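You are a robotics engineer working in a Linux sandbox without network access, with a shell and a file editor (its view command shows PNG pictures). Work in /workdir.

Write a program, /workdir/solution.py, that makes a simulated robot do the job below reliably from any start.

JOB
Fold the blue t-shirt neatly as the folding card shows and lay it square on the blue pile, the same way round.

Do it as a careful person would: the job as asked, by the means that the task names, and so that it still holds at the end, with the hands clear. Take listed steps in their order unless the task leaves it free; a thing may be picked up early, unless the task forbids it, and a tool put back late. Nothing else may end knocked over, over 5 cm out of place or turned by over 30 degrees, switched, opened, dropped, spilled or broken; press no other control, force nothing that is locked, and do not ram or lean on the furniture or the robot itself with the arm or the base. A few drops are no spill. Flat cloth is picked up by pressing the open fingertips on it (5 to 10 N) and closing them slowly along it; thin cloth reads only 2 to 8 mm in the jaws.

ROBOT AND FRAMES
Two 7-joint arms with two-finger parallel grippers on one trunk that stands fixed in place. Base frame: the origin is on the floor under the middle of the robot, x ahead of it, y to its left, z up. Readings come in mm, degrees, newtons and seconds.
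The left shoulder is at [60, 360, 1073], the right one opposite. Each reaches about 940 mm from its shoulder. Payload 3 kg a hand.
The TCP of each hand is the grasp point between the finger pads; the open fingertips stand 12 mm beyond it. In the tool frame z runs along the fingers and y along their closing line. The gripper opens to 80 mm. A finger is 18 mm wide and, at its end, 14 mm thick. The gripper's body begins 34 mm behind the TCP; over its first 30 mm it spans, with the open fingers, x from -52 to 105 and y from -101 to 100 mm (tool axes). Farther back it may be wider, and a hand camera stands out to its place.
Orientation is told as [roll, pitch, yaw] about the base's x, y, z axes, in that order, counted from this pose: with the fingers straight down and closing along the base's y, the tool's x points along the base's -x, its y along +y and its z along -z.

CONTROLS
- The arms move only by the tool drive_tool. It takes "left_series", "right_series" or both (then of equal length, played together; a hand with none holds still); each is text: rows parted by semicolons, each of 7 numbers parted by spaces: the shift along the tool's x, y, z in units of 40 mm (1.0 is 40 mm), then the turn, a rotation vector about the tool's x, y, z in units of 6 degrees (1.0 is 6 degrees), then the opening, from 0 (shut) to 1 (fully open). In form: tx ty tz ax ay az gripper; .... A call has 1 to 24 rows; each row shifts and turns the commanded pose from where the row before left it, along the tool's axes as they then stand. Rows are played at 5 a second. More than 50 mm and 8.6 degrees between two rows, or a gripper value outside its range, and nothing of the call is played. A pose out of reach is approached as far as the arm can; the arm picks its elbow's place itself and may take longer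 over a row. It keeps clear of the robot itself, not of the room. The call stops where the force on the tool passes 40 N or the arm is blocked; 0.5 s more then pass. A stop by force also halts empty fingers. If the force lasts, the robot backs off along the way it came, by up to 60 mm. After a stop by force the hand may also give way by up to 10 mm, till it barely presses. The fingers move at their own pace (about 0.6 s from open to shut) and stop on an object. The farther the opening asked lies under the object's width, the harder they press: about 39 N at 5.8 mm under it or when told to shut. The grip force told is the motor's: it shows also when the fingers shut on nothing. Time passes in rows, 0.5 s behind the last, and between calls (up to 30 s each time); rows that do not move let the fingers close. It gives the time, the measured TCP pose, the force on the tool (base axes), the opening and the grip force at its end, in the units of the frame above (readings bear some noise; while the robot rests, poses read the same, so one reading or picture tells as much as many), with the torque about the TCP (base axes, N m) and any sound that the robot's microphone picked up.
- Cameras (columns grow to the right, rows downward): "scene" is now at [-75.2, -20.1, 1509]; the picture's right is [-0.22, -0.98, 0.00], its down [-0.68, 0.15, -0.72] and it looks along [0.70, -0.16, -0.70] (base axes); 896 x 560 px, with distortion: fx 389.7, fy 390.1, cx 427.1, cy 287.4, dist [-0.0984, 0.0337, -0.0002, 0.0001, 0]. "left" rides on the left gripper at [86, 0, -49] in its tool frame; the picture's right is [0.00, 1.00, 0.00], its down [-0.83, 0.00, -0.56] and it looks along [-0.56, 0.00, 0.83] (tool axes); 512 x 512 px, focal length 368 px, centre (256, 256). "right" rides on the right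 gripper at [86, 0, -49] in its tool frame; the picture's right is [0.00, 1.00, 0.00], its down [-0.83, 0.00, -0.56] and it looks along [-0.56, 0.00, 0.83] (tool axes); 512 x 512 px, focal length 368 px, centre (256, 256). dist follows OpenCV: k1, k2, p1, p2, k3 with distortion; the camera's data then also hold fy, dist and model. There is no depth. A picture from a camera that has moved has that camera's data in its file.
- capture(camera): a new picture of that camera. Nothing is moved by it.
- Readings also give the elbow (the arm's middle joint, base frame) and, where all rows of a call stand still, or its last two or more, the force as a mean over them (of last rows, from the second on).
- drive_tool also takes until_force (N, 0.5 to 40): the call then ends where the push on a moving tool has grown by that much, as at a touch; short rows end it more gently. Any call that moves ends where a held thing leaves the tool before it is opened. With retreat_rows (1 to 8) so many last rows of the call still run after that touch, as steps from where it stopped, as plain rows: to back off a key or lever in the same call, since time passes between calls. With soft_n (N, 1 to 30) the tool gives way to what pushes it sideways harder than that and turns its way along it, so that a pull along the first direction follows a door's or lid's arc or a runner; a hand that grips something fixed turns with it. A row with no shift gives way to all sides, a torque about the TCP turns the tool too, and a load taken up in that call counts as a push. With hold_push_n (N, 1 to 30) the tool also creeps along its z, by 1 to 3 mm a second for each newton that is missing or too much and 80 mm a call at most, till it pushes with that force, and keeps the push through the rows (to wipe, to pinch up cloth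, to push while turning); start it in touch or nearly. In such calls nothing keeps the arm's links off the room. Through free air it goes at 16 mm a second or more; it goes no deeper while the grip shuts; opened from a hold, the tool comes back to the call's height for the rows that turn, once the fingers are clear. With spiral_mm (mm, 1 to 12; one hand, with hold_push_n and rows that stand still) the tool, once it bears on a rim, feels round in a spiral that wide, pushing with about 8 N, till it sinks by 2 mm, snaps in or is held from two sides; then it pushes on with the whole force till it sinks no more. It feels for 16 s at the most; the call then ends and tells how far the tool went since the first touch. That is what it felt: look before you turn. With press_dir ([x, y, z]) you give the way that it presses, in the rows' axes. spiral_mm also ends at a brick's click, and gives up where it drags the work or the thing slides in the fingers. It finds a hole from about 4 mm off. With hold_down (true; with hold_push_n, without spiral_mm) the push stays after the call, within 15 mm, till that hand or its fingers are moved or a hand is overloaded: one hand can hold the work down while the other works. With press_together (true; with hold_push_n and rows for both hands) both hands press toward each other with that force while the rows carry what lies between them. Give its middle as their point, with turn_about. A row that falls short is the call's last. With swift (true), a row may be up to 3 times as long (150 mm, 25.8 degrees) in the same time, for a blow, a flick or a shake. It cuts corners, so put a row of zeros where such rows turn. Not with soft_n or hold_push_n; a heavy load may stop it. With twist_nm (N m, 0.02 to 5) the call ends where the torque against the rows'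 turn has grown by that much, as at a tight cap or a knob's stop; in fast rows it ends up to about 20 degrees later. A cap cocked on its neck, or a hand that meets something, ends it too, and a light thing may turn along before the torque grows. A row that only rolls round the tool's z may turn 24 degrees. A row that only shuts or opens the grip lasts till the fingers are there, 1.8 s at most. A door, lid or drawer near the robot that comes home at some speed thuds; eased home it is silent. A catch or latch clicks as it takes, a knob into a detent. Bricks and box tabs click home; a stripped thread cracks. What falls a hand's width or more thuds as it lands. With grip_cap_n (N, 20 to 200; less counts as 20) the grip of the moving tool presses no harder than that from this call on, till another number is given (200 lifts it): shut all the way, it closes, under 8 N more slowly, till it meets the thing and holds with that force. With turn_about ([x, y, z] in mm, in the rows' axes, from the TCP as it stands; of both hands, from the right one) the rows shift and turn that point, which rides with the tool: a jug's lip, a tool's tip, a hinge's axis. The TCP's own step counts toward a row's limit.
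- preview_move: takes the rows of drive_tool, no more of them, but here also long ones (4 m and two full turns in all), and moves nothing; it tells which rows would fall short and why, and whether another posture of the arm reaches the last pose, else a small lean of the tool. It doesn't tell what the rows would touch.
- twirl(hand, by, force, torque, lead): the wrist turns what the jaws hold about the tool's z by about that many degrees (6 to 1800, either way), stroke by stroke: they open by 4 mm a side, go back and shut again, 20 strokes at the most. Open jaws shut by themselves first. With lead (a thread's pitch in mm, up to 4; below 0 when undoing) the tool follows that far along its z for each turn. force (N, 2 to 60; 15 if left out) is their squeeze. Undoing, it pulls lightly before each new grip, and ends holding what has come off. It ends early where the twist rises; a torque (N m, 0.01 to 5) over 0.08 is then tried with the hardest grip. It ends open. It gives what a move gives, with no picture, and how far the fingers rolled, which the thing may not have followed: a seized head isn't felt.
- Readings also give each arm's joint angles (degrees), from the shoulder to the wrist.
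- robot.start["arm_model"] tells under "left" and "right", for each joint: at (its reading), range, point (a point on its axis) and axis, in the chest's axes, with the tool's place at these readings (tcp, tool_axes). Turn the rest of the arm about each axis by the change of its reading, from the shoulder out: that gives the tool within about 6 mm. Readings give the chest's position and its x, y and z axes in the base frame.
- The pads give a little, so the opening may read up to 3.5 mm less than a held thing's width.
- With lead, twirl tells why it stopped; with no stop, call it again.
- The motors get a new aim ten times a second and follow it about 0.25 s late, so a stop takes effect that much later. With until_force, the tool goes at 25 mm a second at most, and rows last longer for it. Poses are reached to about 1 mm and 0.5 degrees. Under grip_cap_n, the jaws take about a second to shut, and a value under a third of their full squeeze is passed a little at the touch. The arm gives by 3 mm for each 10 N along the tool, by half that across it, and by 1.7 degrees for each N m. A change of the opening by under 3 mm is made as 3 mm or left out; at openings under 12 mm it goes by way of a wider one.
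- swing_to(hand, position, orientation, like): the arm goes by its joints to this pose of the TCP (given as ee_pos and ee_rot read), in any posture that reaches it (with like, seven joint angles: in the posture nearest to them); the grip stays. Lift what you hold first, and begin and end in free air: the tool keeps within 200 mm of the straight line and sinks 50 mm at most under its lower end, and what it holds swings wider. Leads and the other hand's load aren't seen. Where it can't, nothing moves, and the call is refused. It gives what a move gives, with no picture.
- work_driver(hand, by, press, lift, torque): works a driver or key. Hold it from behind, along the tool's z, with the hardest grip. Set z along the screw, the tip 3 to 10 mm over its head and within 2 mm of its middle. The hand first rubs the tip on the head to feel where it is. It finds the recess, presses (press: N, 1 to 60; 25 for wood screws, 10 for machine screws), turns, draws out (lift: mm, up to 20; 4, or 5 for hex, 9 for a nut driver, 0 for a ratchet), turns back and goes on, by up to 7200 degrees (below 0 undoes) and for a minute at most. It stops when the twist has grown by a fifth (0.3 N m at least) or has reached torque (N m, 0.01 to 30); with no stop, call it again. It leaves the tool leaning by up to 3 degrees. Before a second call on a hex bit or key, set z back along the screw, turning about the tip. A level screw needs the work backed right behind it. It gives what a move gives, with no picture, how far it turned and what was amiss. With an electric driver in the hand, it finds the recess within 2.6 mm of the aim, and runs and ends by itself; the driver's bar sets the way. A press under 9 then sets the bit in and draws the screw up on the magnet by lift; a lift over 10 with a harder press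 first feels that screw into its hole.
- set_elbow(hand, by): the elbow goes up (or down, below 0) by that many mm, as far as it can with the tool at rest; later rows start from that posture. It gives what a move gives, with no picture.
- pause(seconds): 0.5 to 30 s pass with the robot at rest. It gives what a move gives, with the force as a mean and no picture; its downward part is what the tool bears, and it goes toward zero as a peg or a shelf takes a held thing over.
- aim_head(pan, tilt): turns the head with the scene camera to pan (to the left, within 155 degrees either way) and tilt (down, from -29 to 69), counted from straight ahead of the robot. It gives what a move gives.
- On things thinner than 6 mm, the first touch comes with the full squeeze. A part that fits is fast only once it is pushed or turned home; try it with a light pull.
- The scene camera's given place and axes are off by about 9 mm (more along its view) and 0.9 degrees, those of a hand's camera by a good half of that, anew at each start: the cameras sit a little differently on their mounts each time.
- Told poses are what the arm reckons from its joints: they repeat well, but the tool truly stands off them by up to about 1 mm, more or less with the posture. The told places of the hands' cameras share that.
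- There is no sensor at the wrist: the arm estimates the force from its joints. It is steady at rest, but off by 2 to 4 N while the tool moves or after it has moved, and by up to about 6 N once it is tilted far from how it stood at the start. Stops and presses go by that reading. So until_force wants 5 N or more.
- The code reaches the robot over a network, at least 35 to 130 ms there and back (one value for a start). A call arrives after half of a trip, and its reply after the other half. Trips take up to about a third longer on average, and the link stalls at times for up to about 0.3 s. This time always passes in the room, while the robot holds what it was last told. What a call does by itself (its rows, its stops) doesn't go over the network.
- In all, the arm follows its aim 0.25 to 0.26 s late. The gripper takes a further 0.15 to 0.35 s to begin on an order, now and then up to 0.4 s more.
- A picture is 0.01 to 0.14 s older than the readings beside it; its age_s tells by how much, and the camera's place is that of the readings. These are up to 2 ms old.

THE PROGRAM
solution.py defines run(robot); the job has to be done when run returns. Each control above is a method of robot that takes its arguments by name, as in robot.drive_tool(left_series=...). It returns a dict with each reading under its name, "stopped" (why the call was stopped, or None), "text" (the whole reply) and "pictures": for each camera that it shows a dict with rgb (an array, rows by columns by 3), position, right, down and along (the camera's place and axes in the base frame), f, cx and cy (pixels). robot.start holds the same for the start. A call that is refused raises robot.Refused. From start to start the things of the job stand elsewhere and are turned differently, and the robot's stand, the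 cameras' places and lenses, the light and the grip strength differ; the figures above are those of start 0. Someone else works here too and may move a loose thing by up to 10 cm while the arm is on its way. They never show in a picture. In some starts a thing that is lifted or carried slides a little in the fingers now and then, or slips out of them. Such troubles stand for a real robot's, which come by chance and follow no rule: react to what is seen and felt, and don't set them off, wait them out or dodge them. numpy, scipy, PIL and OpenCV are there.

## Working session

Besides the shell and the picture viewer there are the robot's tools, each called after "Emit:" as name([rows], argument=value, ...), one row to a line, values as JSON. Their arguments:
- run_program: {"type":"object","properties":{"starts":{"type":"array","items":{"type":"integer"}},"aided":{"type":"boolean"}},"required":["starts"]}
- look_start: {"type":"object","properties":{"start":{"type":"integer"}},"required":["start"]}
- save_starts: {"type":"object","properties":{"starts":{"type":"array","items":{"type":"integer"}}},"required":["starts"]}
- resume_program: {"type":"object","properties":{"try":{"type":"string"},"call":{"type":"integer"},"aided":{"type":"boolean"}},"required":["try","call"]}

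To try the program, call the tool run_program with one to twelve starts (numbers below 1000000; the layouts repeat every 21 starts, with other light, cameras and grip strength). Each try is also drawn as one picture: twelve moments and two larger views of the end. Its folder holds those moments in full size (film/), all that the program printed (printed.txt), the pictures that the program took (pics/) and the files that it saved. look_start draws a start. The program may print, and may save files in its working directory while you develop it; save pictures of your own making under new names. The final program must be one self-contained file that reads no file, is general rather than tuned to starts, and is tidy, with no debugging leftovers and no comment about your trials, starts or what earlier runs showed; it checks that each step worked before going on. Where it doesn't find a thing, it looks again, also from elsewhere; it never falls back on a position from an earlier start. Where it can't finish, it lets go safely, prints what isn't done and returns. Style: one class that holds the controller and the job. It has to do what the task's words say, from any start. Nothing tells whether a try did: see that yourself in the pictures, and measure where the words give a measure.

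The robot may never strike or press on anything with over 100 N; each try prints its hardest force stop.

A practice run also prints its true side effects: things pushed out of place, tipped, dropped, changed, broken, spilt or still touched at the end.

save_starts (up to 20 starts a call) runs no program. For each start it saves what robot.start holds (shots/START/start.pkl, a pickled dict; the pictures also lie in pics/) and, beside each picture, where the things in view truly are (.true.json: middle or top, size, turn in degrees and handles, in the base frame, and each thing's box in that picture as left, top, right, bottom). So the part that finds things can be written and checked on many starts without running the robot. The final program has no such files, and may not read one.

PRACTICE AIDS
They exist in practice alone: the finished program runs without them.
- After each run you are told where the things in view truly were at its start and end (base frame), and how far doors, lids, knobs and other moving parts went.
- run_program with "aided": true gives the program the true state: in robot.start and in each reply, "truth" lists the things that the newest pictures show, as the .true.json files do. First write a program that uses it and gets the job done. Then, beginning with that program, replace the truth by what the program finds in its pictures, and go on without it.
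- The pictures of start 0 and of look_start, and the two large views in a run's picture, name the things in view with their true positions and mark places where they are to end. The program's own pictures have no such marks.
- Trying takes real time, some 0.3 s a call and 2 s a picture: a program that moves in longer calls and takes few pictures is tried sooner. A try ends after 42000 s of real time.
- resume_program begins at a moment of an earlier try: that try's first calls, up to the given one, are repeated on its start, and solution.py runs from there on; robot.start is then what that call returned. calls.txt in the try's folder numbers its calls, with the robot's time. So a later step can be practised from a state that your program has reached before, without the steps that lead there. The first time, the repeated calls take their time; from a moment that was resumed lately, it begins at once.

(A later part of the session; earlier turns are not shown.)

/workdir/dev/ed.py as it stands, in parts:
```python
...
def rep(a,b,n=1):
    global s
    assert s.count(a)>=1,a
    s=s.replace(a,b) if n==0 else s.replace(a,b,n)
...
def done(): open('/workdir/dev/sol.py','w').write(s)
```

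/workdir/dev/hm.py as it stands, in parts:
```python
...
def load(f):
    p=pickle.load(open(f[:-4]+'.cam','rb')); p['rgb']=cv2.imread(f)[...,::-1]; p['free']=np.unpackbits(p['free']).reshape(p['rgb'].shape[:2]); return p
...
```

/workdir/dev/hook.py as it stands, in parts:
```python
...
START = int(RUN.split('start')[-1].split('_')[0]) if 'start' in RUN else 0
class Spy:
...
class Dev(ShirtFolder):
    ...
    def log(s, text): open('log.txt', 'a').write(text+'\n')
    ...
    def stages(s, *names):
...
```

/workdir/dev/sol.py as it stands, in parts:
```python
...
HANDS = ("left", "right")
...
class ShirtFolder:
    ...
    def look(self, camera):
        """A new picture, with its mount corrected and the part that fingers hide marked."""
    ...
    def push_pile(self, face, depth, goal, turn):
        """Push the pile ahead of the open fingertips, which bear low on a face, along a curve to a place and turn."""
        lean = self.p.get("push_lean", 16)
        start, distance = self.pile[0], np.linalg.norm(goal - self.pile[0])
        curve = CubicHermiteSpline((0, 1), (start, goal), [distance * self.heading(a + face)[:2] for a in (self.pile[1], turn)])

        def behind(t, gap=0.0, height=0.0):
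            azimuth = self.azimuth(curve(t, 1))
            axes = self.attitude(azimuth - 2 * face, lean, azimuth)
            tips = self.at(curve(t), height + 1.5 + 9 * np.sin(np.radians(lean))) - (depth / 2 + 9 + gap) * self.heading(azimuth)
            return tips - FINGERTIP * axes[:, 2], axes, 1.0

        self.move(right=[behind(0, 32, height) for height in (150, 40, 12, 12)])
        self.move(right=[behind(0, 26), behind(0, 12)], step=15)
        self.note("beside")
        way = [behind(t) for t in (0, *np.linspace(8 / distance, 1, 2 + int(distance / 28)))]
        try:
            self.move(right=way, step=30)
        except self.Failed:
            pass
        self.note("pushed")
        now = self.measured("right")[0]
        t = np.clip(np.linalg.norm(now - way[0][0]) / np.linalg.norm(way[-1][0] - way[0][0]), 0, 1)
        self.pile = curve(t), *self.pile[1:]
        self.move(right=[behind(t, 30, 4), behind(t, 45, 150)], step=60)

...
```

```bash
cd /workdir; sed -n 300,548p dev/sol.py
```

```text
    def farthest(self, outline, azimuth):
        reach = outline @ self.heading(azimuth)[:2]
        return outline[reach > reach.max() - 1.5].mean(0)

    def box(self, outline, near):
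        """The smallest rectangle round an outline: middle, azimuth (close to near), length, width."""
        turn = cv2.minAreaRect(outline.astype(np.float32))[2]
        turn = near + (turn - near + 45) % 90 - 45
        frame = np.array([self.heading(turn)[:2], self.heading(turn + 90)[:2]])
        local = outline @ frame.T
        return (local.max(0) + local.min(0)) / 2 @ frame, turn, *np.ptp(local, axis=0)

    def track(self, pictures, centre):
        """Pixels of the same bits of cloth in all pictures, NaN where one is not seen."""
        half, patch, search = 170, 14, 34
        plane = self.grid(centre, (half, half))
        maps = [self.project(p, plane) for p in pictures]
        views = []
        for picture, pixels in zip(pictures, maps):
            grey = cv2.remap(np.log(picture["rgb"].sum(2, dtype=np.float32) + 30), pixels, None, cv2.INTER_LINEAR)
            grey = cv2.GaussianBlur(grey, (0, 0), 0.9)
            grey -= cv2.GaussianBlur(grey, (0, 0), 4)
            views.append(grey / np.sqrt(cv2.GaussianBlur(grey * grey, (0, 0), 5) + 1e-5))
        cloth = cv2.remap(self.blue(pictures[0]), maps[0], None, cv2.INTER_LINEAR) > 0
        edge = patch + search
        tracks = []
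        for i in range(edge, 2 * half - edge, 8):
            for j in range(edge, 2 * half - edge, 8):
                if not cloth[i - 8:i + 9, j - 8:j + 9].all():
                    continue
                sample = views[0][i - patch:i + patch + 1, j - patch:j + patch + 1]
                seen = [maps[0][i, j]]
                for view, pixels in zip(views[1:], maps[1:]):
                    spot = self.match(view[i - edge:i + edge + 1, j - edge:j + edge + 1], sample)
                    if spot is None:
                        seen.append((np.nan, np.nan))
                    else:
                        (a, b), (da, db) = np.divmod(spot + (i - search, j - search), 1)
                        cell = pixels[int(a):int(a) + 2, int(b):int(b) + 2]
                        seen.append(np.einsum("a,b,abk->k", (1 - da, da), (1 - db, db), cell))
                tracks.append(seen)
        tracks = np.array(tracks, float).reshape(-1, len(pictures), 2)
        return tracks[np.isfinite(tracks[..., 0]).sum(1) >= min(3, len(pictures))]

    @staticmethod
    def match(area, sample):
        """Where the sample lies in the area, if that is beyond doubt."""
        s = cv2.matchTemplate(area, sample, cv2.TM_CCOEFF_NORMED)
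        a, b = np.unravel_index(s.argmax(), s.shape)
        if not (0 < a < len(s) - 1 and 0 < b < len(s) - 1) or s[a, b] < 0.45:
            return None
        best = s[a, b]
        da = (s[a + 1, b] - s[a - 1, b]) / (2 * (2 * best - s[a + 1, b] - s[a - 1, b]) + 1e-9)
        db = (s[a, b + 1] - s[a, b - 1]) / (2 * (2 * best - s[a, b + 1] - s[a, b - 1]) + 1e-9)
        s[max(a - 3, 0):a + 4, max(b - 3, 0):b + 4] = 0
        return np.array([a + da, b + db]) if s.max() < 0.8 * best else None

    @staticmethod
    def triangulate(pictures, tracks):
        """The points that the tracks show, and by how many pixels each sight misses its point."""
        seen = np.isfinite(tracks[..., 0])
        origins = np.array([p["position"] for p in pictures])
        rays = np.stack([np.c_[(np.nan_to_num(tracks[:, k]) - (p["cx"], p["cy"])) / p["f"], np.ones(len(tracks))]
                         @ np.array([p["right"], p["down"], p["along"]]) for k, p in enumerate(pictures)], 1)
        rays /= np.linalg.norm(rays, axis=2, keepdims=True)
        across = (np.eye(3) - rays[..., :, None] * rays[..., None, :]) * seen[..., None, None]
        points = np.linalg.solve(across.sum(1), np.einsum("nkij,kj->ni", across, origins)[..., None])[..., 0]
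        sight = points[:, None] - origins
        miss = np.einsum("nkij,nkj->nki", across, sight) / np.linalg.norm(sight, axis=2, keepdims=True)
        return points, miss[seen] * pictures[0]["f"]

    def fit_mount(self, pictures, centre):
        """The shift of a hand camera on its mount that makes its pictures agree."""
        tracks = self.track(pictures, centre)
        if len(tracks) < 20:
            return None

        def misses(mount):
            miss = self.triangulate([self.shifted(p, mount) for p in pictures], tracks)[1]
            soft = miss / (1 + (miss ** 2).sum(1, keepdims=True)) ** 0.4
            return np.r_[soft.ravel() / 0.7, mount / (5, 5, 5, 0.5, 0.5, 0.5)]

        return least_squares(misses, np.zeros(6)).x

    # ------------------------------------------------------ getting ready

    def park(self):
        self.move(**{h: ((400, 620 * SIDE[h], 1100), self.attitude(0), 1.0) for h in HANDS})

    def survey(self):
        """Find the shirt and the pile roughly, from the head."""
        self.park()
        self.overview = self.look("scene")
        things = self.outlines([self.overview], self.at((750, -200), 20), (400, 950), 3.0, 25000)
        if len(things) < 2:
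            raise self.Failed("the shirt and the pile were not both found")
        pile = max(things, key=lambda o: self.area(o) / np.prod(self.box(o, 0)[2:]))
        self.pile = self.box(pile, 0)
        self.heap = next(o for o in things if o is not pile)

    def calibrate(self):
        """Look at the shirt from several sides to learn how the hand cameras sit."""
        middle = self.middle(self.heap)
        spots = {h: self.at(middle + (-25, 170 * SIDE[h] + 20), 25) for h in HANDS}
        pictures = {h: [] for h in HANDS}
        views = ((0, -22, 270, (0, 0)), (-60, 0, 250, (0, 0)), (0, 10, 330, (0, 0)),
                 (0, -10, 220, (-50, 0)), (70, 0, 270, (-20, 0)))
        for yaw, lean, distance, aside in views:
            self.move(**{h: [self.camera_pose(h, spots[h] + (*aside, 0), distance, self.attitude(yaw, lean)), ()]
                         for h in HANDS})
            for h in HANDS:
                pictures[h].append(self.look(h))
        for h in HANDS:
            mount = self.fit_mount(pictures[h], spots[h])
            if mount is None:
                raise self.Failed("the hand cameras could not be calibrated")
            self.mount[h] = mount

    def find_front_edge(self):
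        """The table's front edge: the strongest straight step from dark to light near the robot."""
        y = self.middle(self.heap)[1]
        near = self.heap[:, 0].min()
        spots = {h: self.at((near, y + 190 * SIDE[h]), 0) for h in HANDS}
        self.move(**{h: [self.camera_pose(h, spots[h], 380, self.attitude(0, -30)), ()] for h in HANDS})
        pictures = [self.look(h) for h in HANDS]
        self.heap = self.outlines([*pictures, self.overview], self.at((near + 130, y), 12), (220, 340))[0]
        edges = []
        for picture, spot in zip(pictures, spots.values()):
            plane = self.grid(spot - (90, 0, 0), (130, 150))
            pixels = self.project(picture, plane)
            light = cv2.remap(np.log(picture["rgb"].sum(2, dtype=np.float32) + 30), pixels, None, cv2.INTER_LINEAR)
            cloth = cv2.remap(self.blue(picture), pixels, None, cv2.INTER_LINEAR) > 0
            light = cv2.GaussianBlur(light, (9, 3), 0)
            rise = (light[6:] - light[:-6]) * (cv2.dilate(cloth.astype(np.uint8), np.ones((13, 5)))[3:-3] == 0)
            edges.append(plane[3 + np.percentile(rise, 40, axis=1).argmax(), 0, 0])
        self.edge = np.mean(edges)

    def feel_table(self):
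        spot = (self.edge + 90, self.heap[:, 1].max() + 150)
        self.move(left=[(self.at(spot, 160), self.attitude(0)), (self.at(spot, 40),)])
        self.move(left=(self.at(spot, -15),), step=5, turn=8, until_force=6)
        if not self.state["stopped"]:
            raise self.Failed("the table top was not felt")
        self.table = self.measured("left")[0][2] - FINGERTIP
        self.move(left=(self.at(spot, 160),))

    def find_pile(self):
        """Look straight down on the pile and measure its top."""
        axes = self.attitude(90, 22, -90)
        pictures = []
        for aside in (-70, 0):
            eye = self.at(self.pile[0] + (aside - 15, 0), 450)
            self.move(right=[(eye - axes @ CAMERA_IN_TOOL, axes, 1.0), ()])
            pictures.insert(0, self.look("right"))
        centre = self.at(self.pile[0], 40)
        tracks = self.track(pictures, centre)
        centre[2] = np.median(self.triangulate(pictures, tracks)[0][:, 2]) if len(tracks) > 3 else centre[2]
        self.pile_face = centre[2]
        things = self.outlines(pictures[:1], centre, (270, 220), least=50000)
        if not things:
            raise self.Failed("the pile was not found")
        self.pile = self.box(things[0], 0)

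    def view_shirt(self, height, y=(170, -230)):
        """The shirt's outline at that height over the table, from both hand cameras."""
        axes = self.attitude(0, -8)
        self.move(**{h: [(self.at((self.edge + 30, v), 440) - axes @ CAMERA_IN_TOOL, axes, 1.0), ()]
                     for h, v in zip(HANDS, y)})
        for h in HANDS:
            self.relax(h)
        self.pictures = [self.look(h) for h in HANDS]
        right = self.pile[0][1] + self.pile[3] / 2 + 25
        centre = self.at((self.edge + 220, (right + 480) / 2), height)
        things = self.outlines(self.pictures, centre, (320, (480 - right) / 2))
        if not things:
            raise self.Failed("the shirt was not found")
        return things[0]

    # ------------------------------------------------------------- the job

    def level_grip(self, hand, xy, height, yaw, toward, lean=0, most=21):
        """Fingertips at xy and that height over the table, leant about their closing line as far as the reach needs."""
        axes = self.pose(hand, self.at(xy, 20), yaw, lean, toward, most=most, spare=0)[1]
        fingers = axes[:, 2]
        return self.at(xy, height + 9 * np.hypot(*fingers[:2])) - FINGERTIP * fingers, axes

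    @staticmethod
    def profile(outline, azimuth, step=5.0):
        """Points along the near (180) or far (0) side of an outline, from right to left."""
        sign = np.cos(np.radians(azimuth))
        y = np.arange(outline[:, 1].min() + step, outline[:, 1].max() - step, step)
        return np.array([(sign * (sign * outline[abs(outline[:, 1] - v) <= 3, 0]).max(), v) for v in y])

    @staticmethod
    def line(points):
        """The first coordinate where the second is 0, and the slope, of the line that most points lie on."""
        x, y = np.transpose(points)
        return least_squares(lambda k: k[0] + k[1] * y - x, np.polyfit(y, x, 1)[::-1], loss="cauchy", f_scale=3).x

    def find_side(self):
        """The topmost hem corner, the tip of the cuff on the same side, and how the heap is turned."""
        near = self.profile(self.heap, 180)
        near = near[near[:, 1] < near[-1, 1] - 110]
        notch = np.argmax(near[4:, 0] - near[:-4, 0])
        turn = -np.degrees(np.arctan(self.line(near[notch + 6:])[1]))
        rough = self.farthest(self.heap[self.heap[:, 1] > near[-1, 1]], turn + 12), near[notch] + (0, 8)
        poses = (self.camera_pose("left", self.at(rough[0] - (25, 10), 10), 230, self.attitude(-70, 12, 70)),
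                 self.camera_pose("right", self.at(rough[1] + (10, -10), 10), 230, self.attitude(0, -25)))
        self.move(**{h: [pose, ()] for h, pose in zip(HANDS, poses)})
        close = [self.outlines([self.look(h)], self.at(xy, z), (45, 45), least=500)
                 for h, xy, z in zip(HANDS, rough, (15, 10))]
        if not all(close):
            return None
        tips = self.farthest(close[0][0], turn + 12), self.farthest(close[1][0], turn + 135)
        return (*tips, turn) if np.abs(np.subtract(tips, rough)).max() < 40 else None

    def take_side(self):
        """Pinch the hem corner and the cuff that belong to one side of the shirt."""
        for deeper in (0, 2, 4, 4):
            side = self.found = self.find_side()
            if side is None:
                self.survey()
                self.find_front_edge()
                continue
            corner, cuff, turn = side
            out, left = self.heading(turn)[:2], self.heading(turn + 90)[:2]
            for yaw in turn + np.arange(-105, -50, 5):
                hem = self.level_grip("left", corner - (8 + deeper) * out - 22 * left, 8, yaw, yaw)
                if self.overreach("left", *hem) < 1:
                    break
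            sleeve = self.level_grip("right", cuff + (9 + deeper) * out - 17 * left, 3.5, turn - 15, turn - 15)
            if self.pinch({"left": hem, "right": sleeve}, 0.38, 1.4):
                return
        raise self.Failed("the hem corner and the cuff could not be picked up")

    def side_pose(self, x, height, lean, skew=0.0):
        """The cuff at that x and height, the hem corner farther out by the skew."""
        span = np.sqrt(545 ** 2 - skew ** 2)
        y = 290 - 0.2 * min(height, 540)
        return {"left": self.pose("left", self.at((x + skew, y), height), -90, lean, 0, spare=10),
                "right": self.pose("right", self.at((x, y - span), height), 90, lean, 0, spare=10)}

    def spread(self):
        """Lift the shirt by its side and lay it face down, from the far side toward the robot."""
        spine = max(self.edge + 165, 725)
        first = {h: (self.aim[h][0] + 90 * UP,) for h in HANDS}
        half = {"left": self.pose("left", self.at((700, 190), 350), -80, 15),
                "right": self.pose("right", self.at((640, -250), 370), 50, 15)}
        self.follow([first, half] + [self.side_pose(640, 750, 45)] * 3, step=80)
```

```bash
cd /workdir; cat dev/hook.py dev/r12.py dev/r13.py dev/ed.py dev/l.sh; ls; ls runs | tail -14
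```

```text
import os, time, pickle, traceback
RUN = os.getcwd()
START = int(RUN.split('start')[-1].split('_')[0]) if 'start' in RUN else 0
class Spy:
    def __init__(s, robot): s.r = robot; s.start = robot.start; s.Refused = robot.Refused; s.n = 0; s.truth = robot.start.get('truth')
    def __getattr__(s, name):
        def f(**kw):
            out = getattr(s.r, name)(**kw); s.n += 1
            if out.get('truth'): s.truth = out['truth']
            if out.get('stopped') and 'until_force' not in kw: open('log.txt', 'a').write('   STOP call %d %s %s\n' % (s.n, name, str(out['stopped'])[:150]))
            if name != 'capture': open('texts.txt', 'a').write('#%d %s %s\n%s\n' % (s.n, name, {k: str(v)[:60] for k, v in kw.items()}, out.get('text', '')[:900]))
            return out
        return f
class Dev(ShirtFolder):
    shots = ('hanging', 'spread', 'peeled', 'dragged back', 'lifted', 'carried', 'laid')
    def log(s, text): open('log.txt', 'a').write(text+'\n')
    def note(s, tag):
        if tag in s.shots: s.tag = tag; s.look('scene')
        if tag in ('carried', 'touched down', 'laid') and s.p.get('watch'): s.tag = tag; s.look('left')
        if tag == 'pinched':
            for h in HANDS:
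                if s.opening[h] == 0 and (h == 'left' or s.stage in ('takeside', 'foldfarside') or s.opening['left'] > 0): s.tag = tag; s.look(h)
        l = s.state; t = [t for t in (s.robot.truth or []) if t.get('name') == 'blue t-shirt']
        i = lambda v: str(np.round(v).astype(int).tolist()).replace(' ', '')
        x = '%d %s t%.1f L%s w%.1f R%s w%.1f' % (s.robot.n, tag, l['time'], i(l['left_ee_pos']), l['left_grip_width'], i(l['right_ee_pos']), l['right_grip_width'])
        if s.p.get('joints'): x += ' J%s%s' % (i(l['left_joint angles']), i(l['right_joint angles']))
        if tag in ('hanging', 'peeled', 'stretched', 'lifted'): x += ' F%s%s' % (i(l['left_force']), i(l['right_force']))
        if tag in ('over', 'pressed', 'pinched'): x += ' F%.0f,%.0f' % (l['left_force'][2], l['right_force'][2])
        elif t: x += ' own%s neck%s o%.2f top%d' % (i(t[0]['own_corners']), i(t[0]['neck']), t[0]['lies_open'], t[0]['top_z']) + (' box'+i(t[0]['corners']) if tag.startswith('==') else '')
        if tag in ('dragged', 'pushed', 'beside', '== fetch_pile', '== return_pile', '== final', '== find_pile', '== lay_on_pile'):
            x += ' F%s ' % i(l['right_force']) + ' '.join('%s%s/%s' % (t['name'][:12], i(t.get('centre', t.get('top', t.get('middle', 0)))), t.get('yaw')) for t in (s.robot.truth or []) if t.get('name') != 'blue t-shirt')
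        s.log(x+' @'+time.strftime('%H:%M'))
        s.save()
    def save(s):
        pickle.dump({k: v for k, v in s.__dict__.items() if k not in ('robot', 'state', 'pictures', 'overview')}, open('state%03d.pkl' % s.robot.n, 'wb'))
    def send(s, rows, **o):
        super().send(rows, **o)
        if not o and (s.miss(rows, -1) > 12 or s.state['stopped']):
            s.log('   SHORT call %d %s %s' % (s.robot.n, {h: (np.round(r[-1][0]).tolist(), np.round(s.measured(h)[0]).tolist()) for h, r in rows.items()}, str(s.state['stopped'])+' | '.join(l for l in s.state['text'].split('\n') if 'row' in l or 'short' in l)[:300]))
    def look(s, camera):
        p = super().look(camera); os.makedirs('v', exist_ok=True)
        name = 'v/%03d_%s_%s' % (s.robot.n, getattr(s, 'tag', 'x').replace(' ', ''), camera); s.tag = getattr(s, 'stage', 'x')
        cv2.imwrite(name+'.jpg', p['rgb'][..., ::-1], [cv2.IMWRITE_JPEG_QUALITY, 96])
        pickle.dump({k: (np.packbits(v) if k == 'free' else v) for k, v in p.items() if k != 'rgb'}, open(name+'.cam', 'wb'))
        return p
    def stages(s, *names):
        try:
            for n in names:
                s.tag = s.stage = n.replace('_', ''); s.found = None; getattr(s, n)(); s.note('== '+n)
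                if s.found is not None: s.log('   found '+repr(s.found).replace('array', '').replace('np.float64', '').replace('\n', ''))
        except Exception:
            s.log(traceback.format_exc())
        if 'find_pile' in names:
            s.log('pile %s top %s edge %s table %s mount %s' % tuple(getattr(s, k, None) for k in ('pile', 'pile_top', 'edge', 'table', 'mount')))
    def final(s):
        for lean, z in ((22, 480), (-20, 200)):
            axes = s.attitude(90, lean, -90) if lean > 0 else s.attitude(90, 20, 90) 
            eye = s.at(s.pile[0] + (-30, 0), z) if lean > 0 else s.at(s.pile[0] + (-60, -330), z)
            if lean < 0: axes = s.attitude(0, 25, 0); eye = s.at(s.pile[0] + (-380, 0), 200)
            s.move(right=[(eye - axes @ CAMERA_IN_TOOL, axes, 1.0), ()]); s.look('right')
    def watch(s):
        s.p['watch'] = dict(left=[((620, 400, 1080), s.attitude(-45, 20, -60)), ((720, 120, 1020), s.attitude(-90, 45, -90))])
    def restore(s, run, n):
        s.__dict__.update(pickle.load(open('/workdir/runs/%s/state%03d.pkl' % (run, n), 'rb'))); s.robot.n = n
np.set_printoptions(precision=1, suppress=True, legacy='1.25')
def run(robot):
    s = Dev(Spy(robot)); k=START%12; s.p['joints']=1; s.shots=('lifted','carried')
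    order=[0,2,1,5,3,7,4,9,6,10,8,11].index(k); j=order//2
    inset=[32,45,58][j%3]
    s.p.update(inset=inset,inset2=inset,twist=[0,12][j//3],roll=[0,6][(order+j)%2],top=[265,280][(order+j//3)%2],back=[55,70][j%2],
               push_lean=[25,18][(order//3)%2],press=[14,20][order%2],last=[20,8][(j+order//6)%2])
    s.log(str(s.p))
    s.stages('survey','calibrate','find_front_edge','feel_table','take_side','spread','fold_near_side','fold_far_side','fold_hem','fetch_pile','lay_on_pile','return_pile','final')
    s.log('edge %s table %s'%(s.edge,s.table))
def run(robot):
    s = Dev(Spy(robot)); s.shots=(); s.p['joints']=1; k=START%12; s.save=lambda:0
    s.stages('survey'); pile=s.pile; edge=560 if k in (0,1,3,4,6,8) else 510
    s.table=740+62.; s.edge=edge; inset=[40,52][k//2%2]
    s.holding=lambda:True
    def poly(P):
        P=np.array(P,float); return np.concatenate([np.linspace(a,b,int(np.linalg.norm(b-a))) for a,b in zip(P,np.roll(P,-1,0))])
    def view(height,y=(170,-230)):
        axes = s.attitude(0, -8)
        s.move(**{h: [(s.at((s.edge + 30, v), 440-62) - axes @ CAMERA_IN_TOOL, axes, 1.0), ()] for h, v in zip(HANDS, y)})
        for h in HANDS: s.relax(h)
        n=s.edge+22; W=276
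        if s.stage=='foldhem': return poly([(n,342),(n+W,342),(n+W,-345),(n,-345)])
        return poly([(n,345),(n+W,345),(n+W,0),(n,0)])
    def nopinch(grips,opening,least,force=0,rows=0,step=120):
        s.move(step=step,**{h: [(p + 40 * UP, axes, opening), (p + 6 * UP,)] for h, (p, axes) in grips.items()}); s.note('pinch')
        if 'left' in grips: s.table=740. if s.stage!='foldhem' else 740.+40
        return True
    s.pinch=nopinch; s.view_shirt=view; tw=[0,8,16][k%3]; s.p.update(inset=inset,inset2=inset,twist=tw,near_twist=tw,push_lean=[18,14][k//6],push_step=[25,40][k//3%2])
    s.log(str(s.p)); s.stages('fold_hem','part_hands')
    s.table=740+62.; s.pile=(np.array([s.edge+[112,130][k//3%2],-245.-[0,20][k//3%2]]),[15,21,9][k%3],353,282); s.pile_top=779+25
    s.stages('lay_on_pile')
    s.table=740.5; s.pile=pile; s.p['pile_y']=-670
    s.stages('fetch_pile')
    s.home=(np.array([s.pile[0][0]+55,-930]),*s.home[1:]); s.log('home %s'%(s.home,))
    s.stages('return_pile')
import re
s=open('/workdir/dev/sol.py').read()
def rep(a,b,n=1):
    global s
    assert s.count(a)>=1,a
    s=s.replace(a,b) if n==0 else s.replace(a,b,n)
def swap(name,new):
    global s
    m=re.search(r'    def %s\(.*?(?=\n    def |\n    @static|\n    # ---|\Z)'%name,s,re.S); assert m,name
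    s=s[:m.start()]+new.strip('\n')+'\n'+s[m.end():]
def done(): open('/workdir/dev/sol.py','w').write(s)
#!/bin/bash
# l.sh runglob regex : filtered logs
for d in $(ls -d runs/$1* | sort -V); do echo "-- ${d#runs/}"; grep -E "$2" $d/log.txt | sed -e "${3:-s/ own\[.*//}" | cut -c1-${W:-250}; done
dev
pics
runs
shots
solution.py
start0
028_start8
028_start9
029_start0
029_start1
029_start10
029_start11
029_start2
029_start3
029_start4
029_start5
029_start6
029_start7
029_start8
029_start9
```

```bash
cd /workdir; for s in 2 5; do echo "--- $s"; grep -A200 "== lay_on_pile" runs/029_start$s/log.txt | sed -e 's/ own\[.*top[0-9]*//; s/ box\[[^ ]*//; s/ J\[[^]]*\]/ J/' | cut -c1-260; done
```

```text
--- 2
23 == lay_on_pile t46.0 L[411,-191,954] w24.0 R[440,-365,954] w24.0 J[3,-19,-11,159,35,40,-137] F[1,-2,-1]  @05:15
   found (([756.,  28.]), ([584.,  28.]), 0.0, 276.0, 23.40403636851236)
33 dragged t58.4 L[502,450,1100] w24.0 R[625,-669,789] w78.9 J[-25,40,-4,105,4,35,-90] F[9,-7,14] folded blue [641,-673,767]/-78.0 folded blue [646,-673,749]/-81.0 folding card[1025,-736,879]/-88.0 @05:16
38 == fetch_pile t62.1 L[502,450,1100] w24.0 R[610,-607,1113] w79.8 J[-15,4,-4,110,-24,61,-98] F[0,-1,-1] folded blue [641,-673,769]/-78.0 folded blue [646,-673,749]/-81.0 @05:16
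   found ((([ 706.1, -718.7]), 1.2453643083572388, 351.0909618741341, 283.67210810129063), (([ 635.7, -674.9]), 11.68936824798584, 353.61431518040797, 283.6140779911743))
home (array([ 690.7, -930. ]), 1.2453643083572388, 351.0909618741341, 283.67210810129063)
45 beside t71.2 L[499,450,1101] w24.0 R[602,-512,756] w79.8 J[-9,35,-7,124,-43,18,-75] F[0,-2,0] folded blue [641,-673,769]/-78.0 folded blue [646,-673,749]/-81.0 @05:16
   STOP call 46 drive_tool stopped in row 9 (right hand): the force on the tool passed its limit at 40 N (the readings are from after the stop); the commanded pose is now the me
   SHORT call 46 {'right': ([687.0, -775.0, 756.0], [634.0, -663.0, 756.0])} stopped in row 9 (right hand): the force on the tool passed its limit at 40 N (the readings are from after the stop); the commanded pose is now the measured onestopped in row 9 (right
46 pushed t73.5 L[499,450,1101] w24.0 R[634,-663,756] w79.5 J[-28,43,-1,108,-37,21,-99] F[-1,-3,2] folded blue [681,-805,769]/-74.0 folded blue [685,-809,749]/-76.0 folding card[1025,-736,879]/-88.0 @05:17
53 beside t80.7 L[499,450,1101] w24.0 R[628,-648,757] w79.8 J[-26,42,-2,111,-38,19,-98] F[1,-2,-1] folded blue [681,-805,769]/-74.0 folded blue [685,-809,749]/-76.0 folding card[1025,-736,879]/-88.0 @05:17
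   STOP call 54 drive_tool stopped in row 7 (right hand): the force on the tool passed its limit at 40 N (the readings are from after the stop); the commanded pose is now the me
   SHORT call 54 {'right': ([666.0, -776.0, 756.0], [659.0, -751.0, 756.0])} stopped in row 7 (right hand): the force on the tool passed its limit at 40 N (the readings are from after the stop); the commanded pose is now the measured onestopped in row 7 (right
54 pushed t82.7 L[499,450,1101] w24.0 R[659,-751,756] w79.8 J[-36,52,3,92,-33,26,-112] F[0,-3,4] folded blue [709,-892,769]/-72.0 folded blue [713,-898,749]/-74.0 folding card[1025,-736,879]/-88.0 @05:17
   STOP call 61 drive_tool stopped in row 2 (right hand): the force on the tool passed its limit at 40 N (the readings are from after the stop); the commanded pose is now the me
   SHORT call 61 {'right': ([652.0, -736.0, 756.0], [648.0, -725.0, 756.0])} stopped in row 2 (right hand): the force on the tool passed its limit at 40 N (the readings are from after the stop); the commanded pose is now the measured onestopped in row 2 (right
61 beside t90.1 L[499,450,1101] w24.0 R[648,-725,756] w79.5 J[-34,48,2,99,-34,22,-111] F[-1,-3,1] folded blue [709,-892,769]/-72.0 folded blue [713,-898,749]/-74.0 folding card[1025,-736,879]/-88.0 @05:17
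62 pushed t91.5 L[499,450,1101] w24.0 R[666,-775,756] w79.8 J[-38,54,4,88,-31,27,-117] F[1,-2,-1] folded blue [719,-913,769]/-70.0 folded blue [723,-922,749]/-72.0 folding card[1025,-736,879]/-88.0 @05:17
67 == return_pile t96.5 L[499,450,1101] w24.0 R[700,-860,1113] w79.8 J[-36,50,4,41,-22,77,-121] F[-1,-2,1] folded blue [719,-913,769]/-70.0 folded blue [723,-922,749]/-72.0 folding card[1025,-736,879]/-88.0 @05:17
   found (([ 715.2, -915.5]), 20.365537643432617, 353.92434595271163, 281.4392063522921)
--- 5
25 == lay_on_pile t55.2 L[428,-199,955] w23.8 R[462,-397,954] w24.0 J[7,-14,-19,154,31,42,-138] F[1,0,0] folded blue [710,-704,769]/-89.0 folded blue [716,-712,749]/-91.0 @05:16
   found (([768.,  28.]), ([572.,  28.]), 0.0, 276.0, 22.3336826578053)
   STOP call 35 drive_tool stopped in row 2 (right hand): the force on the tool passed its limit at 40 N (the readings are from after the stop); the commanded pose is now the me
36 dragged t69.3 L[500,449,1101] w23.8 R[624,-670,788] w79.0 J[-19,41,-10,104,12,36,-95] F[7,-2,15] folded blue [634,-669,767]/-75.0 folded blue [639,-673,749]/-77.0 @05:16
45 dragged t78.9 L[500,449,1102] w23.8 R[625,-668,788] w79.5 J[-20,41,-8,104,10,36,-81] F[3,8,13] folded blue [627,-701,768]/-74.0 folded blue [632,-706,749]/-76.0 @05:17
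54 dragged t88.5 L[500,449,1102] w23.8 R[623,-672,788] w79.2 J[-21,41,-8,104,9,36,-78] F[0,-7,13] folded blue [627,-667,767]/-76.0 folded blue [631,-671,749]/-79.0 @05:17
63 dragged t97.6 L[500,450,1102] w23.8 R[625,-668,788] w79.7 J[-23,40,-6,105,7,35,-81] F[1,6,16] folded blue [625,-700,767]/-74.0 folded blue [630,-706,749]/-76.0 @05:18
Traceback (most recent call last):
  File "solution.py", line 855, in stages
    s.tag = s.stage = n.replace('_', ''); s.found = None; getattr(s, n)(); s.note('== '+n)
                                                          ~~~~~~~~~~~~~^^
  File "solution.py", line 712, in fetch_pile
    raise self.Failed("the pile could not be brought within reach")
<run_path>.ShirtFolder.Failed: the pile could not be brought within reach

home (array([ 677.6, -930. ]), 1.1017061471939087, 352.8193811670459, 282.92845741061933)
75 beside t110.0 L[498,451,1100] w23.8 R[572,-547,756] w79.8 J[-10,34,-12,128,-45,11,-83] F[2,-1,2] folded blue [625,-700,769]/-74.0 folded blue [630,-706,749]/-76.0 @05:18
76 pushed t112.7 L[498,451,1100] w23.8 R[645,-778,756] w79.8 J[-38,52,3,92,-32,25,-116] F[1,0,2] folded blue [700,-918,769]/-71.0 folded blue [704,-925,749]/-73.0 folding card[1048,-861,879]/-100.0 @05:19
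81 == return_pile t116.9 L[498,451,1100] w23.8 R[678,-862,1112] w79.8 J[-38,42,4,54,-22,72,-120] F[0,1,0] folded blue [700,-918,769]/-71.0 folded blue [704,-925,749]/-73.0 @05:19
   found (([ 697.5, -922.5]), 19.844627380371094, 352.99998818341237, 280.2047467941412)
```

```bash
cd /workdir; awk '/^#(45|46|54|61) /{p=1} /^#/{if($0!~/^#(45|46|54|61) /)p=0} p' runs/029_start2/texts.txt | cut -c1-420; ls runs/029_start5/v; grep -h "table" runs/029_start2/printed.txt | head; python - <<'E'
import pickle,json,glob
for s in (2,5):
    for t in json.load(open(glob.glob(f'/workdir/shots/{s}/pics/*scene*.true.json')[0])):
        print(s,{k:v for k,v in t.items() if k in('name','centre','top','size','yaw','middle')})
E
```

```text
#45 drive_tool {'right_series': '0.0251 0.0206 0.3321 -0.0120 -0.0333 -0.0141 1.0000; 0.3329 '}
time: 71.2
left_ee_pos: [498.9, 449.8, 1100.7]
left_ee_rot: [0.1, 0.1, -80.1]
left_force: [0.4, 0.7, -1.6]
left_moment: [-0.05, 0.11, -0.03]
left_grip_width: 24.0
left_grip_force: 0.1
left_joint angles: [-0.6, -18.8, -10.0, 134.1, -3.7, 64.5, -88.6]
left_elbow: [35.0, 373.9, 1397.9]
right_ee_pos: [601.8, -511.6, 756.2]
right_ee_rot: [-0.1, 18.1, 101.5]
right_force: [-0.2, -2.0, -0.1]
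right_moment: [-0.06, 0.15, -0.17]
right_grip_width: 79.8
right_grip_force: 0.1
right_joint angles: [-9.2, 35.0, -6.8, 123.5, -43.0, 18.2, -75.4]
right_elbow: [303.0, -408.9, 1285.0]
right joints allow a turn about the tool's z of: [270.0, -150.0]
chest position: [0.2, -0.0, 1073.0]
chest axes: [[1.0, 0.0, 0.0], [0.0, 1.0, -0.0001], [0.0, 0.0001, 1.0]]
head pan, tilt: [-15.9, 46.8]
#46 drive_tool {'right_series': '0.2899 -0.0043 0.0949 -0.0069 -0.0167 -0.0300 1.0000; 0.1906'}
time: 73.5
left_ee_pos: [499.0, 449.7, 1100.8]
left_ee_rot: [0.1, 0.1, -80.1]
left_force: [0.6, 1.3, -1.7]
left_moment: [-0.13, 0.13, -0.08]
left_grip_width: 24.0
left_grip_force: 0.1
left_joint angles: [-0.6, -18.8, -10.0, 134.1, -3.7, 64.5, -88.6]
left_elbow: [35.0, 373.9, 1397.9]
right_ee_pos: [634.4, -663.3, 756.5]
right_ee_rot: [0.2, 17.5, 104.6]
right_force: [-1.4, -2.6, 1.5]
right_moment: [0.1, 0.07, -0.06]
right_grip_width: 79.5
right_grip_force: 0.0
right_joint angles: [-27.5, 43.4, -0.7, 107.6, -37.0, 21.0, -98.7]
right_elbow: [305.1, -489.2, 1246.1]
right joints allow a turn about the tool's z of: [280.0, -120.0]
chest position: [0.2, -0.0, 1073.0]
chest axes: [[1.0, -0.0001, 0.0], [0.0001, 1.0, -0.0001], [0.0, 0.0001, 1.0]]
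head pan, tilt: [-15.9, 46.8]
stops so far: 1, the hardest at 40 N
stopped in row 9 (right hand): the force on the tool passed its limit at 40 N (the read
#54 drive_tool {'right_series': '0.2837 -0.0054 0.1085 -0.0172 0.0667 0.0016 1.0000; 0.1902 -'}
time: 82.7
left_ee_pos: [499.2, 449.7, 1100.7]
left_ee_rot: [0.1, 0.1, -80.1]
left_force: [0.7, -0.1, -1.3]
left_moment: [0.09, 0.09, 0.02]
left_grip_width: 24.0
left_grip_force: 0.0
left_joint angles: [-0.6, -18.8, -10.0, 134.0, -3.7, 64.5, -88.6]
left_elbow: [35.0, 373.9, 1397.9]
right_ee_pos: [659.0, -751.3, 756.2]
right_ee_rot: [0.2, 17.7, 106.7]
right_force: [0.2, -3.1, 4.4]
right_moment: [-0.49, -0.21, -0.31]
right_grip_width: 79.8
right_grip_force: 0.1
right_joint angles: [-35.8, 51.5, 3.3, 92.5, -33.0, 26.0, -112.1]
right_elbow: [305.0, -531.2, 1205.0]
right joints allow a turn about the tool's z of: [280.0, -110.0]
chest position: [0.2, -0.1, 1073.0]
chest axes: [[1.0, 0.0, 0.0], [0.0, 1.0, 0.0], [0.0, 0.0, 1.0]]
head pan, tilt: [-15.9, 46.8]
stops so far: 2, the hardest at 40 N
stopped in row 7 (right hand): the force on the tool passed its limit at 40 N (the readings are from 
#61 drive_tool {'right_series': '0.0760 0.0078 0.3666 -0.0085 -0.0000 0.0262 1.0000; 0.3329 -'}
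time: 90.1
left_ee_pos: [499.0, 449.6, 1100.7]
left_ee_rot: [0.1, 0.1, -80.1]
left_force: [0.5, 1.6, -1.2]
left_moment: [-0.18, 0.01, -0.03]
left_grip_width: 24.0
left_grip_force: 0.0
left_joint angles: [-0.6, -18.8, -10.0, 134.1, -3.7, 64.5, -88.6]
left_elbow: [35.0, 373.9, 1397.9]
right_ee_pos: [648.2, -725.4, 756.2]
right_ee_rot: [0.0, 17.9, 108.6]
right_force: [-0.6, -3.1, 1.2]
right_moment: [0.29, -0.08, -0.13]
right_grip_width: 79.5
right_grip_force: 0.1
right_joint angles: [-33.5, 48.3, 1.5, 98.9, -34.1, 22.2, -110.7]
right_elbow: [304.2, -519.1, 1221.9]
right joints allow a turn about the tool's z of: [290.0, -110.0]
chest position: [0.2, -0.1, 1073.0]
chest axes: [[1.0, 0.0, 0.0], [0.0, 1.0, 0.0], [0.0, 0.0, 1.0]]
head pan, tilt: [-15.9, 46.8]
stops so far: 3, the hardest at 40 N
stopped in row 2 (right hand): the force on the tool passed its limit at 40 N (the readings are from
002_survey_scene.cam
002_survey_scene.jpg
030_fetchpile_right.cam
030_fetchpile_right.jpg
032_fetchpile_right.cam
032_fetchpile_right.jpg
039_fetchpile_right.cam
039_fetchpile_right.jpg
041_fetchpile_right.cam
041_fetchpile_right.jpg
048_fetchpile_right.cam
048_fetchpile_right.jpg
050_fetchpile_right.cam
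050_fetchpile_right.jpg
057_fetchpile_right.cam
057_fetchpile_right.jpg
059_fetchpile_right.cam
059_fetchpile_right.jpg
066_fetchpile_right.cam
066_fetchpile_right.jpg
068_fetchpile_right.cam
068_fetchpile_right.jpg
071_returnpile_right.cam
071_returnpile_right.jpg
073_returnpile_right.cam
073_returnpile_right.jpg
079_returnpile_right.cam
079_returnpile_right.jpg
081_returnpile_right.cam
081_returnpile_right.jpgTraceback (most recent call last):
  File "<stdin>", line 4, in <module>
AttributeError: 'str' object has no attribute 'items'
```

```bash
cd /workdir; python - <<'E'
import cv2,numpy as np
a=[cv2.imread(f'runs/029_start5/v/{n}_fetchpile_right.jpg') for n in ('041','050','059')]
cv2.imwrite('pics/a.jpg',np.hstack(a))
E
```

```text
(no output)
```

View /workdir/pics/a.jpg

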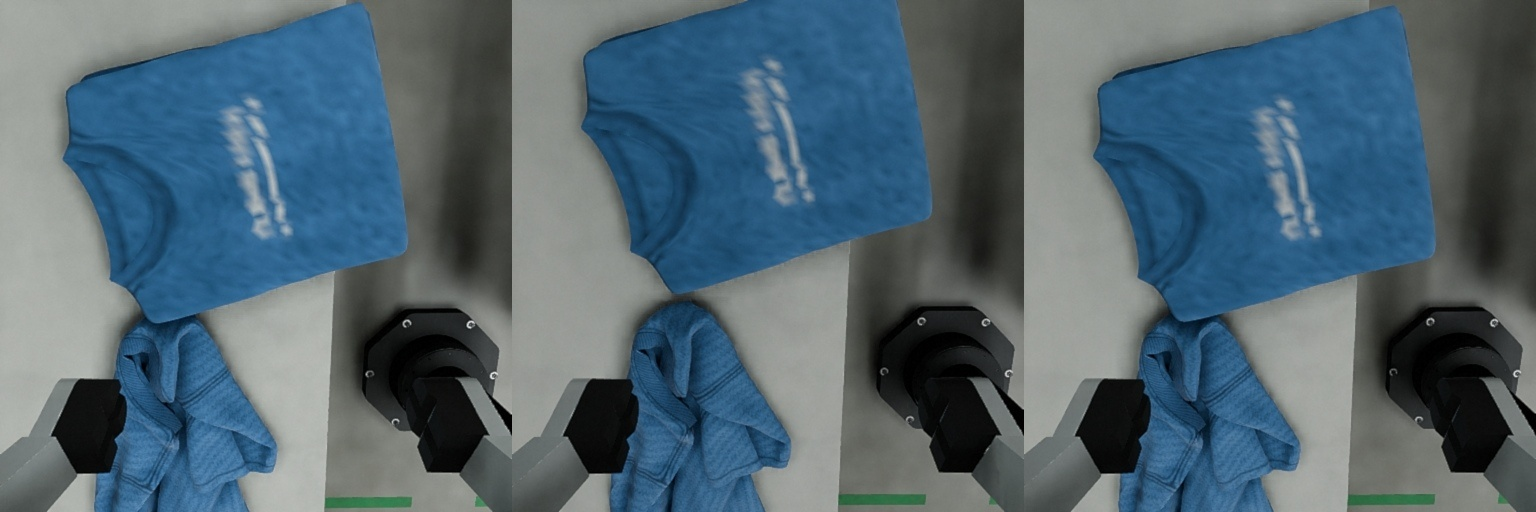

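```bash
cd /workdir; python - <<'E'
exec(open('dev/ed.py').read())
rep('self.p.get("push_lean", 16)','self.p.get("push_lean", 14)')
done()
h=open('dev/hook.py').read()
h=h.replace("        if tag == 'pinched':\n","        if tag == 'over' and s.stage == 'takeside':\n            for h in HANDS: s.tag = tag; s.look(h)\n        if tag == 'pinched':\n")
open('dev/hook.py','w').write(h)
E
cat > dev/r14.py <<'E'
def run(robot):
    s = Dev(Spy(robot)); k=START%12; s.p['joints']=1; s.shots=('lifted','carried')
    inset=[42,52][k%2]
    s.p.update(inset=inset,inset2=inset,twist=[8,14,20][k//2%3],near_twist=[6,14][k//6])
    s.log(str(s.p))
    s.stages('survey','calibrate','find_front_edge','feel_table','take_side','spread','fold_near_side','fold_far_side','fold_hem','fetch_pile','lay_on_pile','return_pile','final')
    s.log('edge %s table %s'%(s.edge,s.table))
E
cat dev/sol.py dev/hook.py dev/r14.py > solution.py; cp dev/sol.py dev/sol_030.py; python -c "import ast;ast.parse(open('solution.py').read())"; cat dev/fake.py | head -40
```

```text
"""a robot that only follows its rows, to catch slips of the pen"""
import sys; sys.path.insert(0,'/workdir'); sys.path.insert(0,'/workdir/dev')
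import numpy as np, pickle, os
from scipy.spatial.transform import Rotation as R
import solution as S
class Fake:
    class Refused(Exception): pass
    def __init__(s): s.start=pickle.load(open('/workdir/shots/0/start.pkl','rb')); s.st={k:v for k,v in s.start.items()}; s.rows=0; s.t=0
    def drive_tool(s,**k):
        D=np.diag([-1.,1,-1]); s.st['stopped']='touch' if 'until_force' in k else None
        assert not (k.get('swift') and 'hold_push_n' in k)
        for h in S.HANDS:
            if h+'_series' not in k: continue
            p=np.array(s.st[h+'_ee_pos'],float); A=R.from_euler('xyz',s.st[h+'_ee_rot'],degrees=True).as_matrix()@D
            rows=[np.array(r.split(),float) for r in k[h+'_series'].split(';')]; assert len(rows)<=24
            for r in rows:
                m=3 if k.get('swift') else 1
                assert np.linalg.norm(r[:3])*40<=50*m and np.linalg.norm(r[3:6])*6<=8.6*m,(r,k)
                p=p+A@r[:3]*40; A=A@R.from_rotvec(r[3:6]*6,degrees=True).as_matrix()
                o=S.ShirtFolder.overreach(h,p,A)
                if o>9: print('   overreach',h,p.round(),round(o))
            if 'until_force' in k: p[2]+=27 if h=='left' else 25
            s.st[h+'_ee_pos']=p; s.st[h+'_ee_rot']=R.from_matrix(A@D).as_euler('xyz',degrees=True); s.st[h+'_grip_width']=max(80*r[6],6)
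        s.st['time']+=len(rows)*.2+.5
        return dict(s.st)
    def swing_to(s,**k): return dict(s.st)
def poly(P):
    P=np.array(P,float); return np.concatenate([np.linspace(a,b,int(np.linalg.norm(b-a))) for a,b in zip(P,np.roll(P,-1,0))])
if __name__=='__main__':
  os.makedirs('/tmp/f',exist_ok=True); os.chdir('/tmp/f')
  for edge in (560,510):
    s=S.ShirtFolder(Fake()); s.edge=edge; s.pile=(np.array([770.,-680]),5.,353,282); s.pile_face=775
    s.note=lambda t:print(t,'%.1f'%s.state['time'],*[np.round(s.measured(h)[0]).astype(int) for h in S.HANDS]) if t not in('over','pressed') else 0
    s.find_side=lambda:(np.array([853.,81]),np.array([645.,-200]),10.)
    n=edge+27; V=[poly([(590,305),(950,305),(975,-120),(955,-275),(800,-355),(590,-330)]),poly([(n,342),(n+276,342),(n+276,-345),(n,-345)]),poly([(n,345),(n+276,345),(n+276,0),(n,0)])]
    s.view_shirt=lambda *a:V.pop(0); s.find_pile=lambda:setattr(s,'pile',(s.pile[0],15. if s.pile[0][1]>-400 else 3.,353,282)); s.park()
    for n_ in 'take_side spread fold_near_side fold_far_side fold_hem fetch_pile lay_on_pile return_pile'.split(): getattr(s,n_)(); print('==',n_)
```

```bash
cd /workdir; python dev/fake.py 2>&1 | tail -70 | awk 'NR%1==0' | cut -c1-90 | head -80
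```

```text
== fold_near_side
viewed 16.7 [671 283 883] [ 811 -251  883]
pinched 19.6 [604 279 760] [ 604 -311  760]
peeled 22.1 [ 870  331 1270] [ 870 -297 1270]
dragged back 25.4 [505 331 995] [ 505 -297 1005]
laid 28.3 [834 318 766] [ 834 -284  766]
opened 29.0 [834 318 766] [ 834 -284  766]
== fold_far_side
viewed 30.5 [873 318 881] [ 873 -284  881]
pinched 36.1 [ 748  286 1000] [627  26 759]
pinched 41.5 [ 748  286 1000] [627  26 759]
pinched 46.5 [815  26 758] [625  26 765]
pinched 51.9 [815  26 758] [625  26 765]
lifted 55.8 [ 817  370 1136] [ 624  359 1131]
laid 59.1 [815  40 777] [625  40 775]
opened 59.8 [815  40 777] [625  40 775]
== fold_hem
dragged 72.5 [ 500  450 1100] [ 670 -236  787]
== fetch_pile
viewed 73.4 [ 500  450 1100] [ 670 -236  877]
pinched 78.6 [ 748  288 1000] [627  28 762]
pinched 84.0 [ 748  288 1000] [627  28 762]
pinched 89.0 [815  28 761] [625  28 768]
pinched 94.4 [815  28 761] [625  28 768]
lifted 96.9 [ 815   81 1131] [ 625   76 1130]
carried 100.4 [ 725 -125 1174] [ 781 -310 1175]
laid 103.7 [ 492 -191  810] [ 541 -374  809]
opened 104.4 [ 492 -191  810] [ 541 -374  809]
== lay_on_pile
beside 110.2 [ 500  450 1100] [627 -77 755]
pushed 114.5 [ 500  450 1100] [ 762 -527  755]
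== return_pile
pinched 5.4 [846  61 762] [ 657 -215  756]
== take_side
hanging 8.7 [ 640  182 1490] [ 640 -363 1490]
spread 12.0 [499 283 776] [ 387 -251  776]
== spread
opened 15.2 [671 283 768] [ 811 -251  768]
== fold_near_side
viewed 16.7 [671 283 883] [ 811 -251  883]
pinched 19.6 [604 279 760] [ 604 -311  760]
peeled 22.1 [ 870  331 1270] [ 870 -297 1270]
dragged back 25.6 [455 331 995] [ 455 -297 1005]
laid 28.5 [784 318 766] [ 784 -284  766]
opened 29.2 [784 318 766] [ 784 -284  766]
== fold_far_side
viewed 30.7 [823 318 881] [ 823 -284  881]
pinched 36.3 [ 698  286 1000] [579  26 758]
pinched 41.7 [ 698  286 1000] [579  26 758]
pinched 46.7 [768  26 756] [577  26 765]
pinched 52.1 [768  26 756] [577  26 765]
lifted 56.2 [ 769  370 1136] [ 577  359 1134]
laid 59.5 [768  40 777] [577  40 776]
opened 60.2 [768  40 777] [577  40 776]
== fold_hem
dragged 72.9 [ 500  450 1100] [ 619 -236  787]
== fetch_pile
viewed 73.8 [ 500  450 1100] [ 619 -236  877]
pinched 79.0 [ 698  288 1000] [579  28 761]
pinched 84.4 [ 698  288 1000] [579  28 761]
pinched 89.4 [768  28 759] [577  28 768]
pinched 94.8 [768  28 759] [577  28 768]
lifted 97.3 [ 768   82 1131] [ 577   75 1131]
carried 100.8 [ 675 -123 1175] [ 729 -308 1176]
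laid 104.1 [ 440 -188  811] [ 490 -372  810]
opened 104.8 [ 440 -188  811] [ 489 -372  810]
== lay_on_pile
beside 110.6 [ 500  450 1100] [576 -77 755]
pushed 114.9 [ 500  450 1100] [ 762 -527  755]
== return_pile
```

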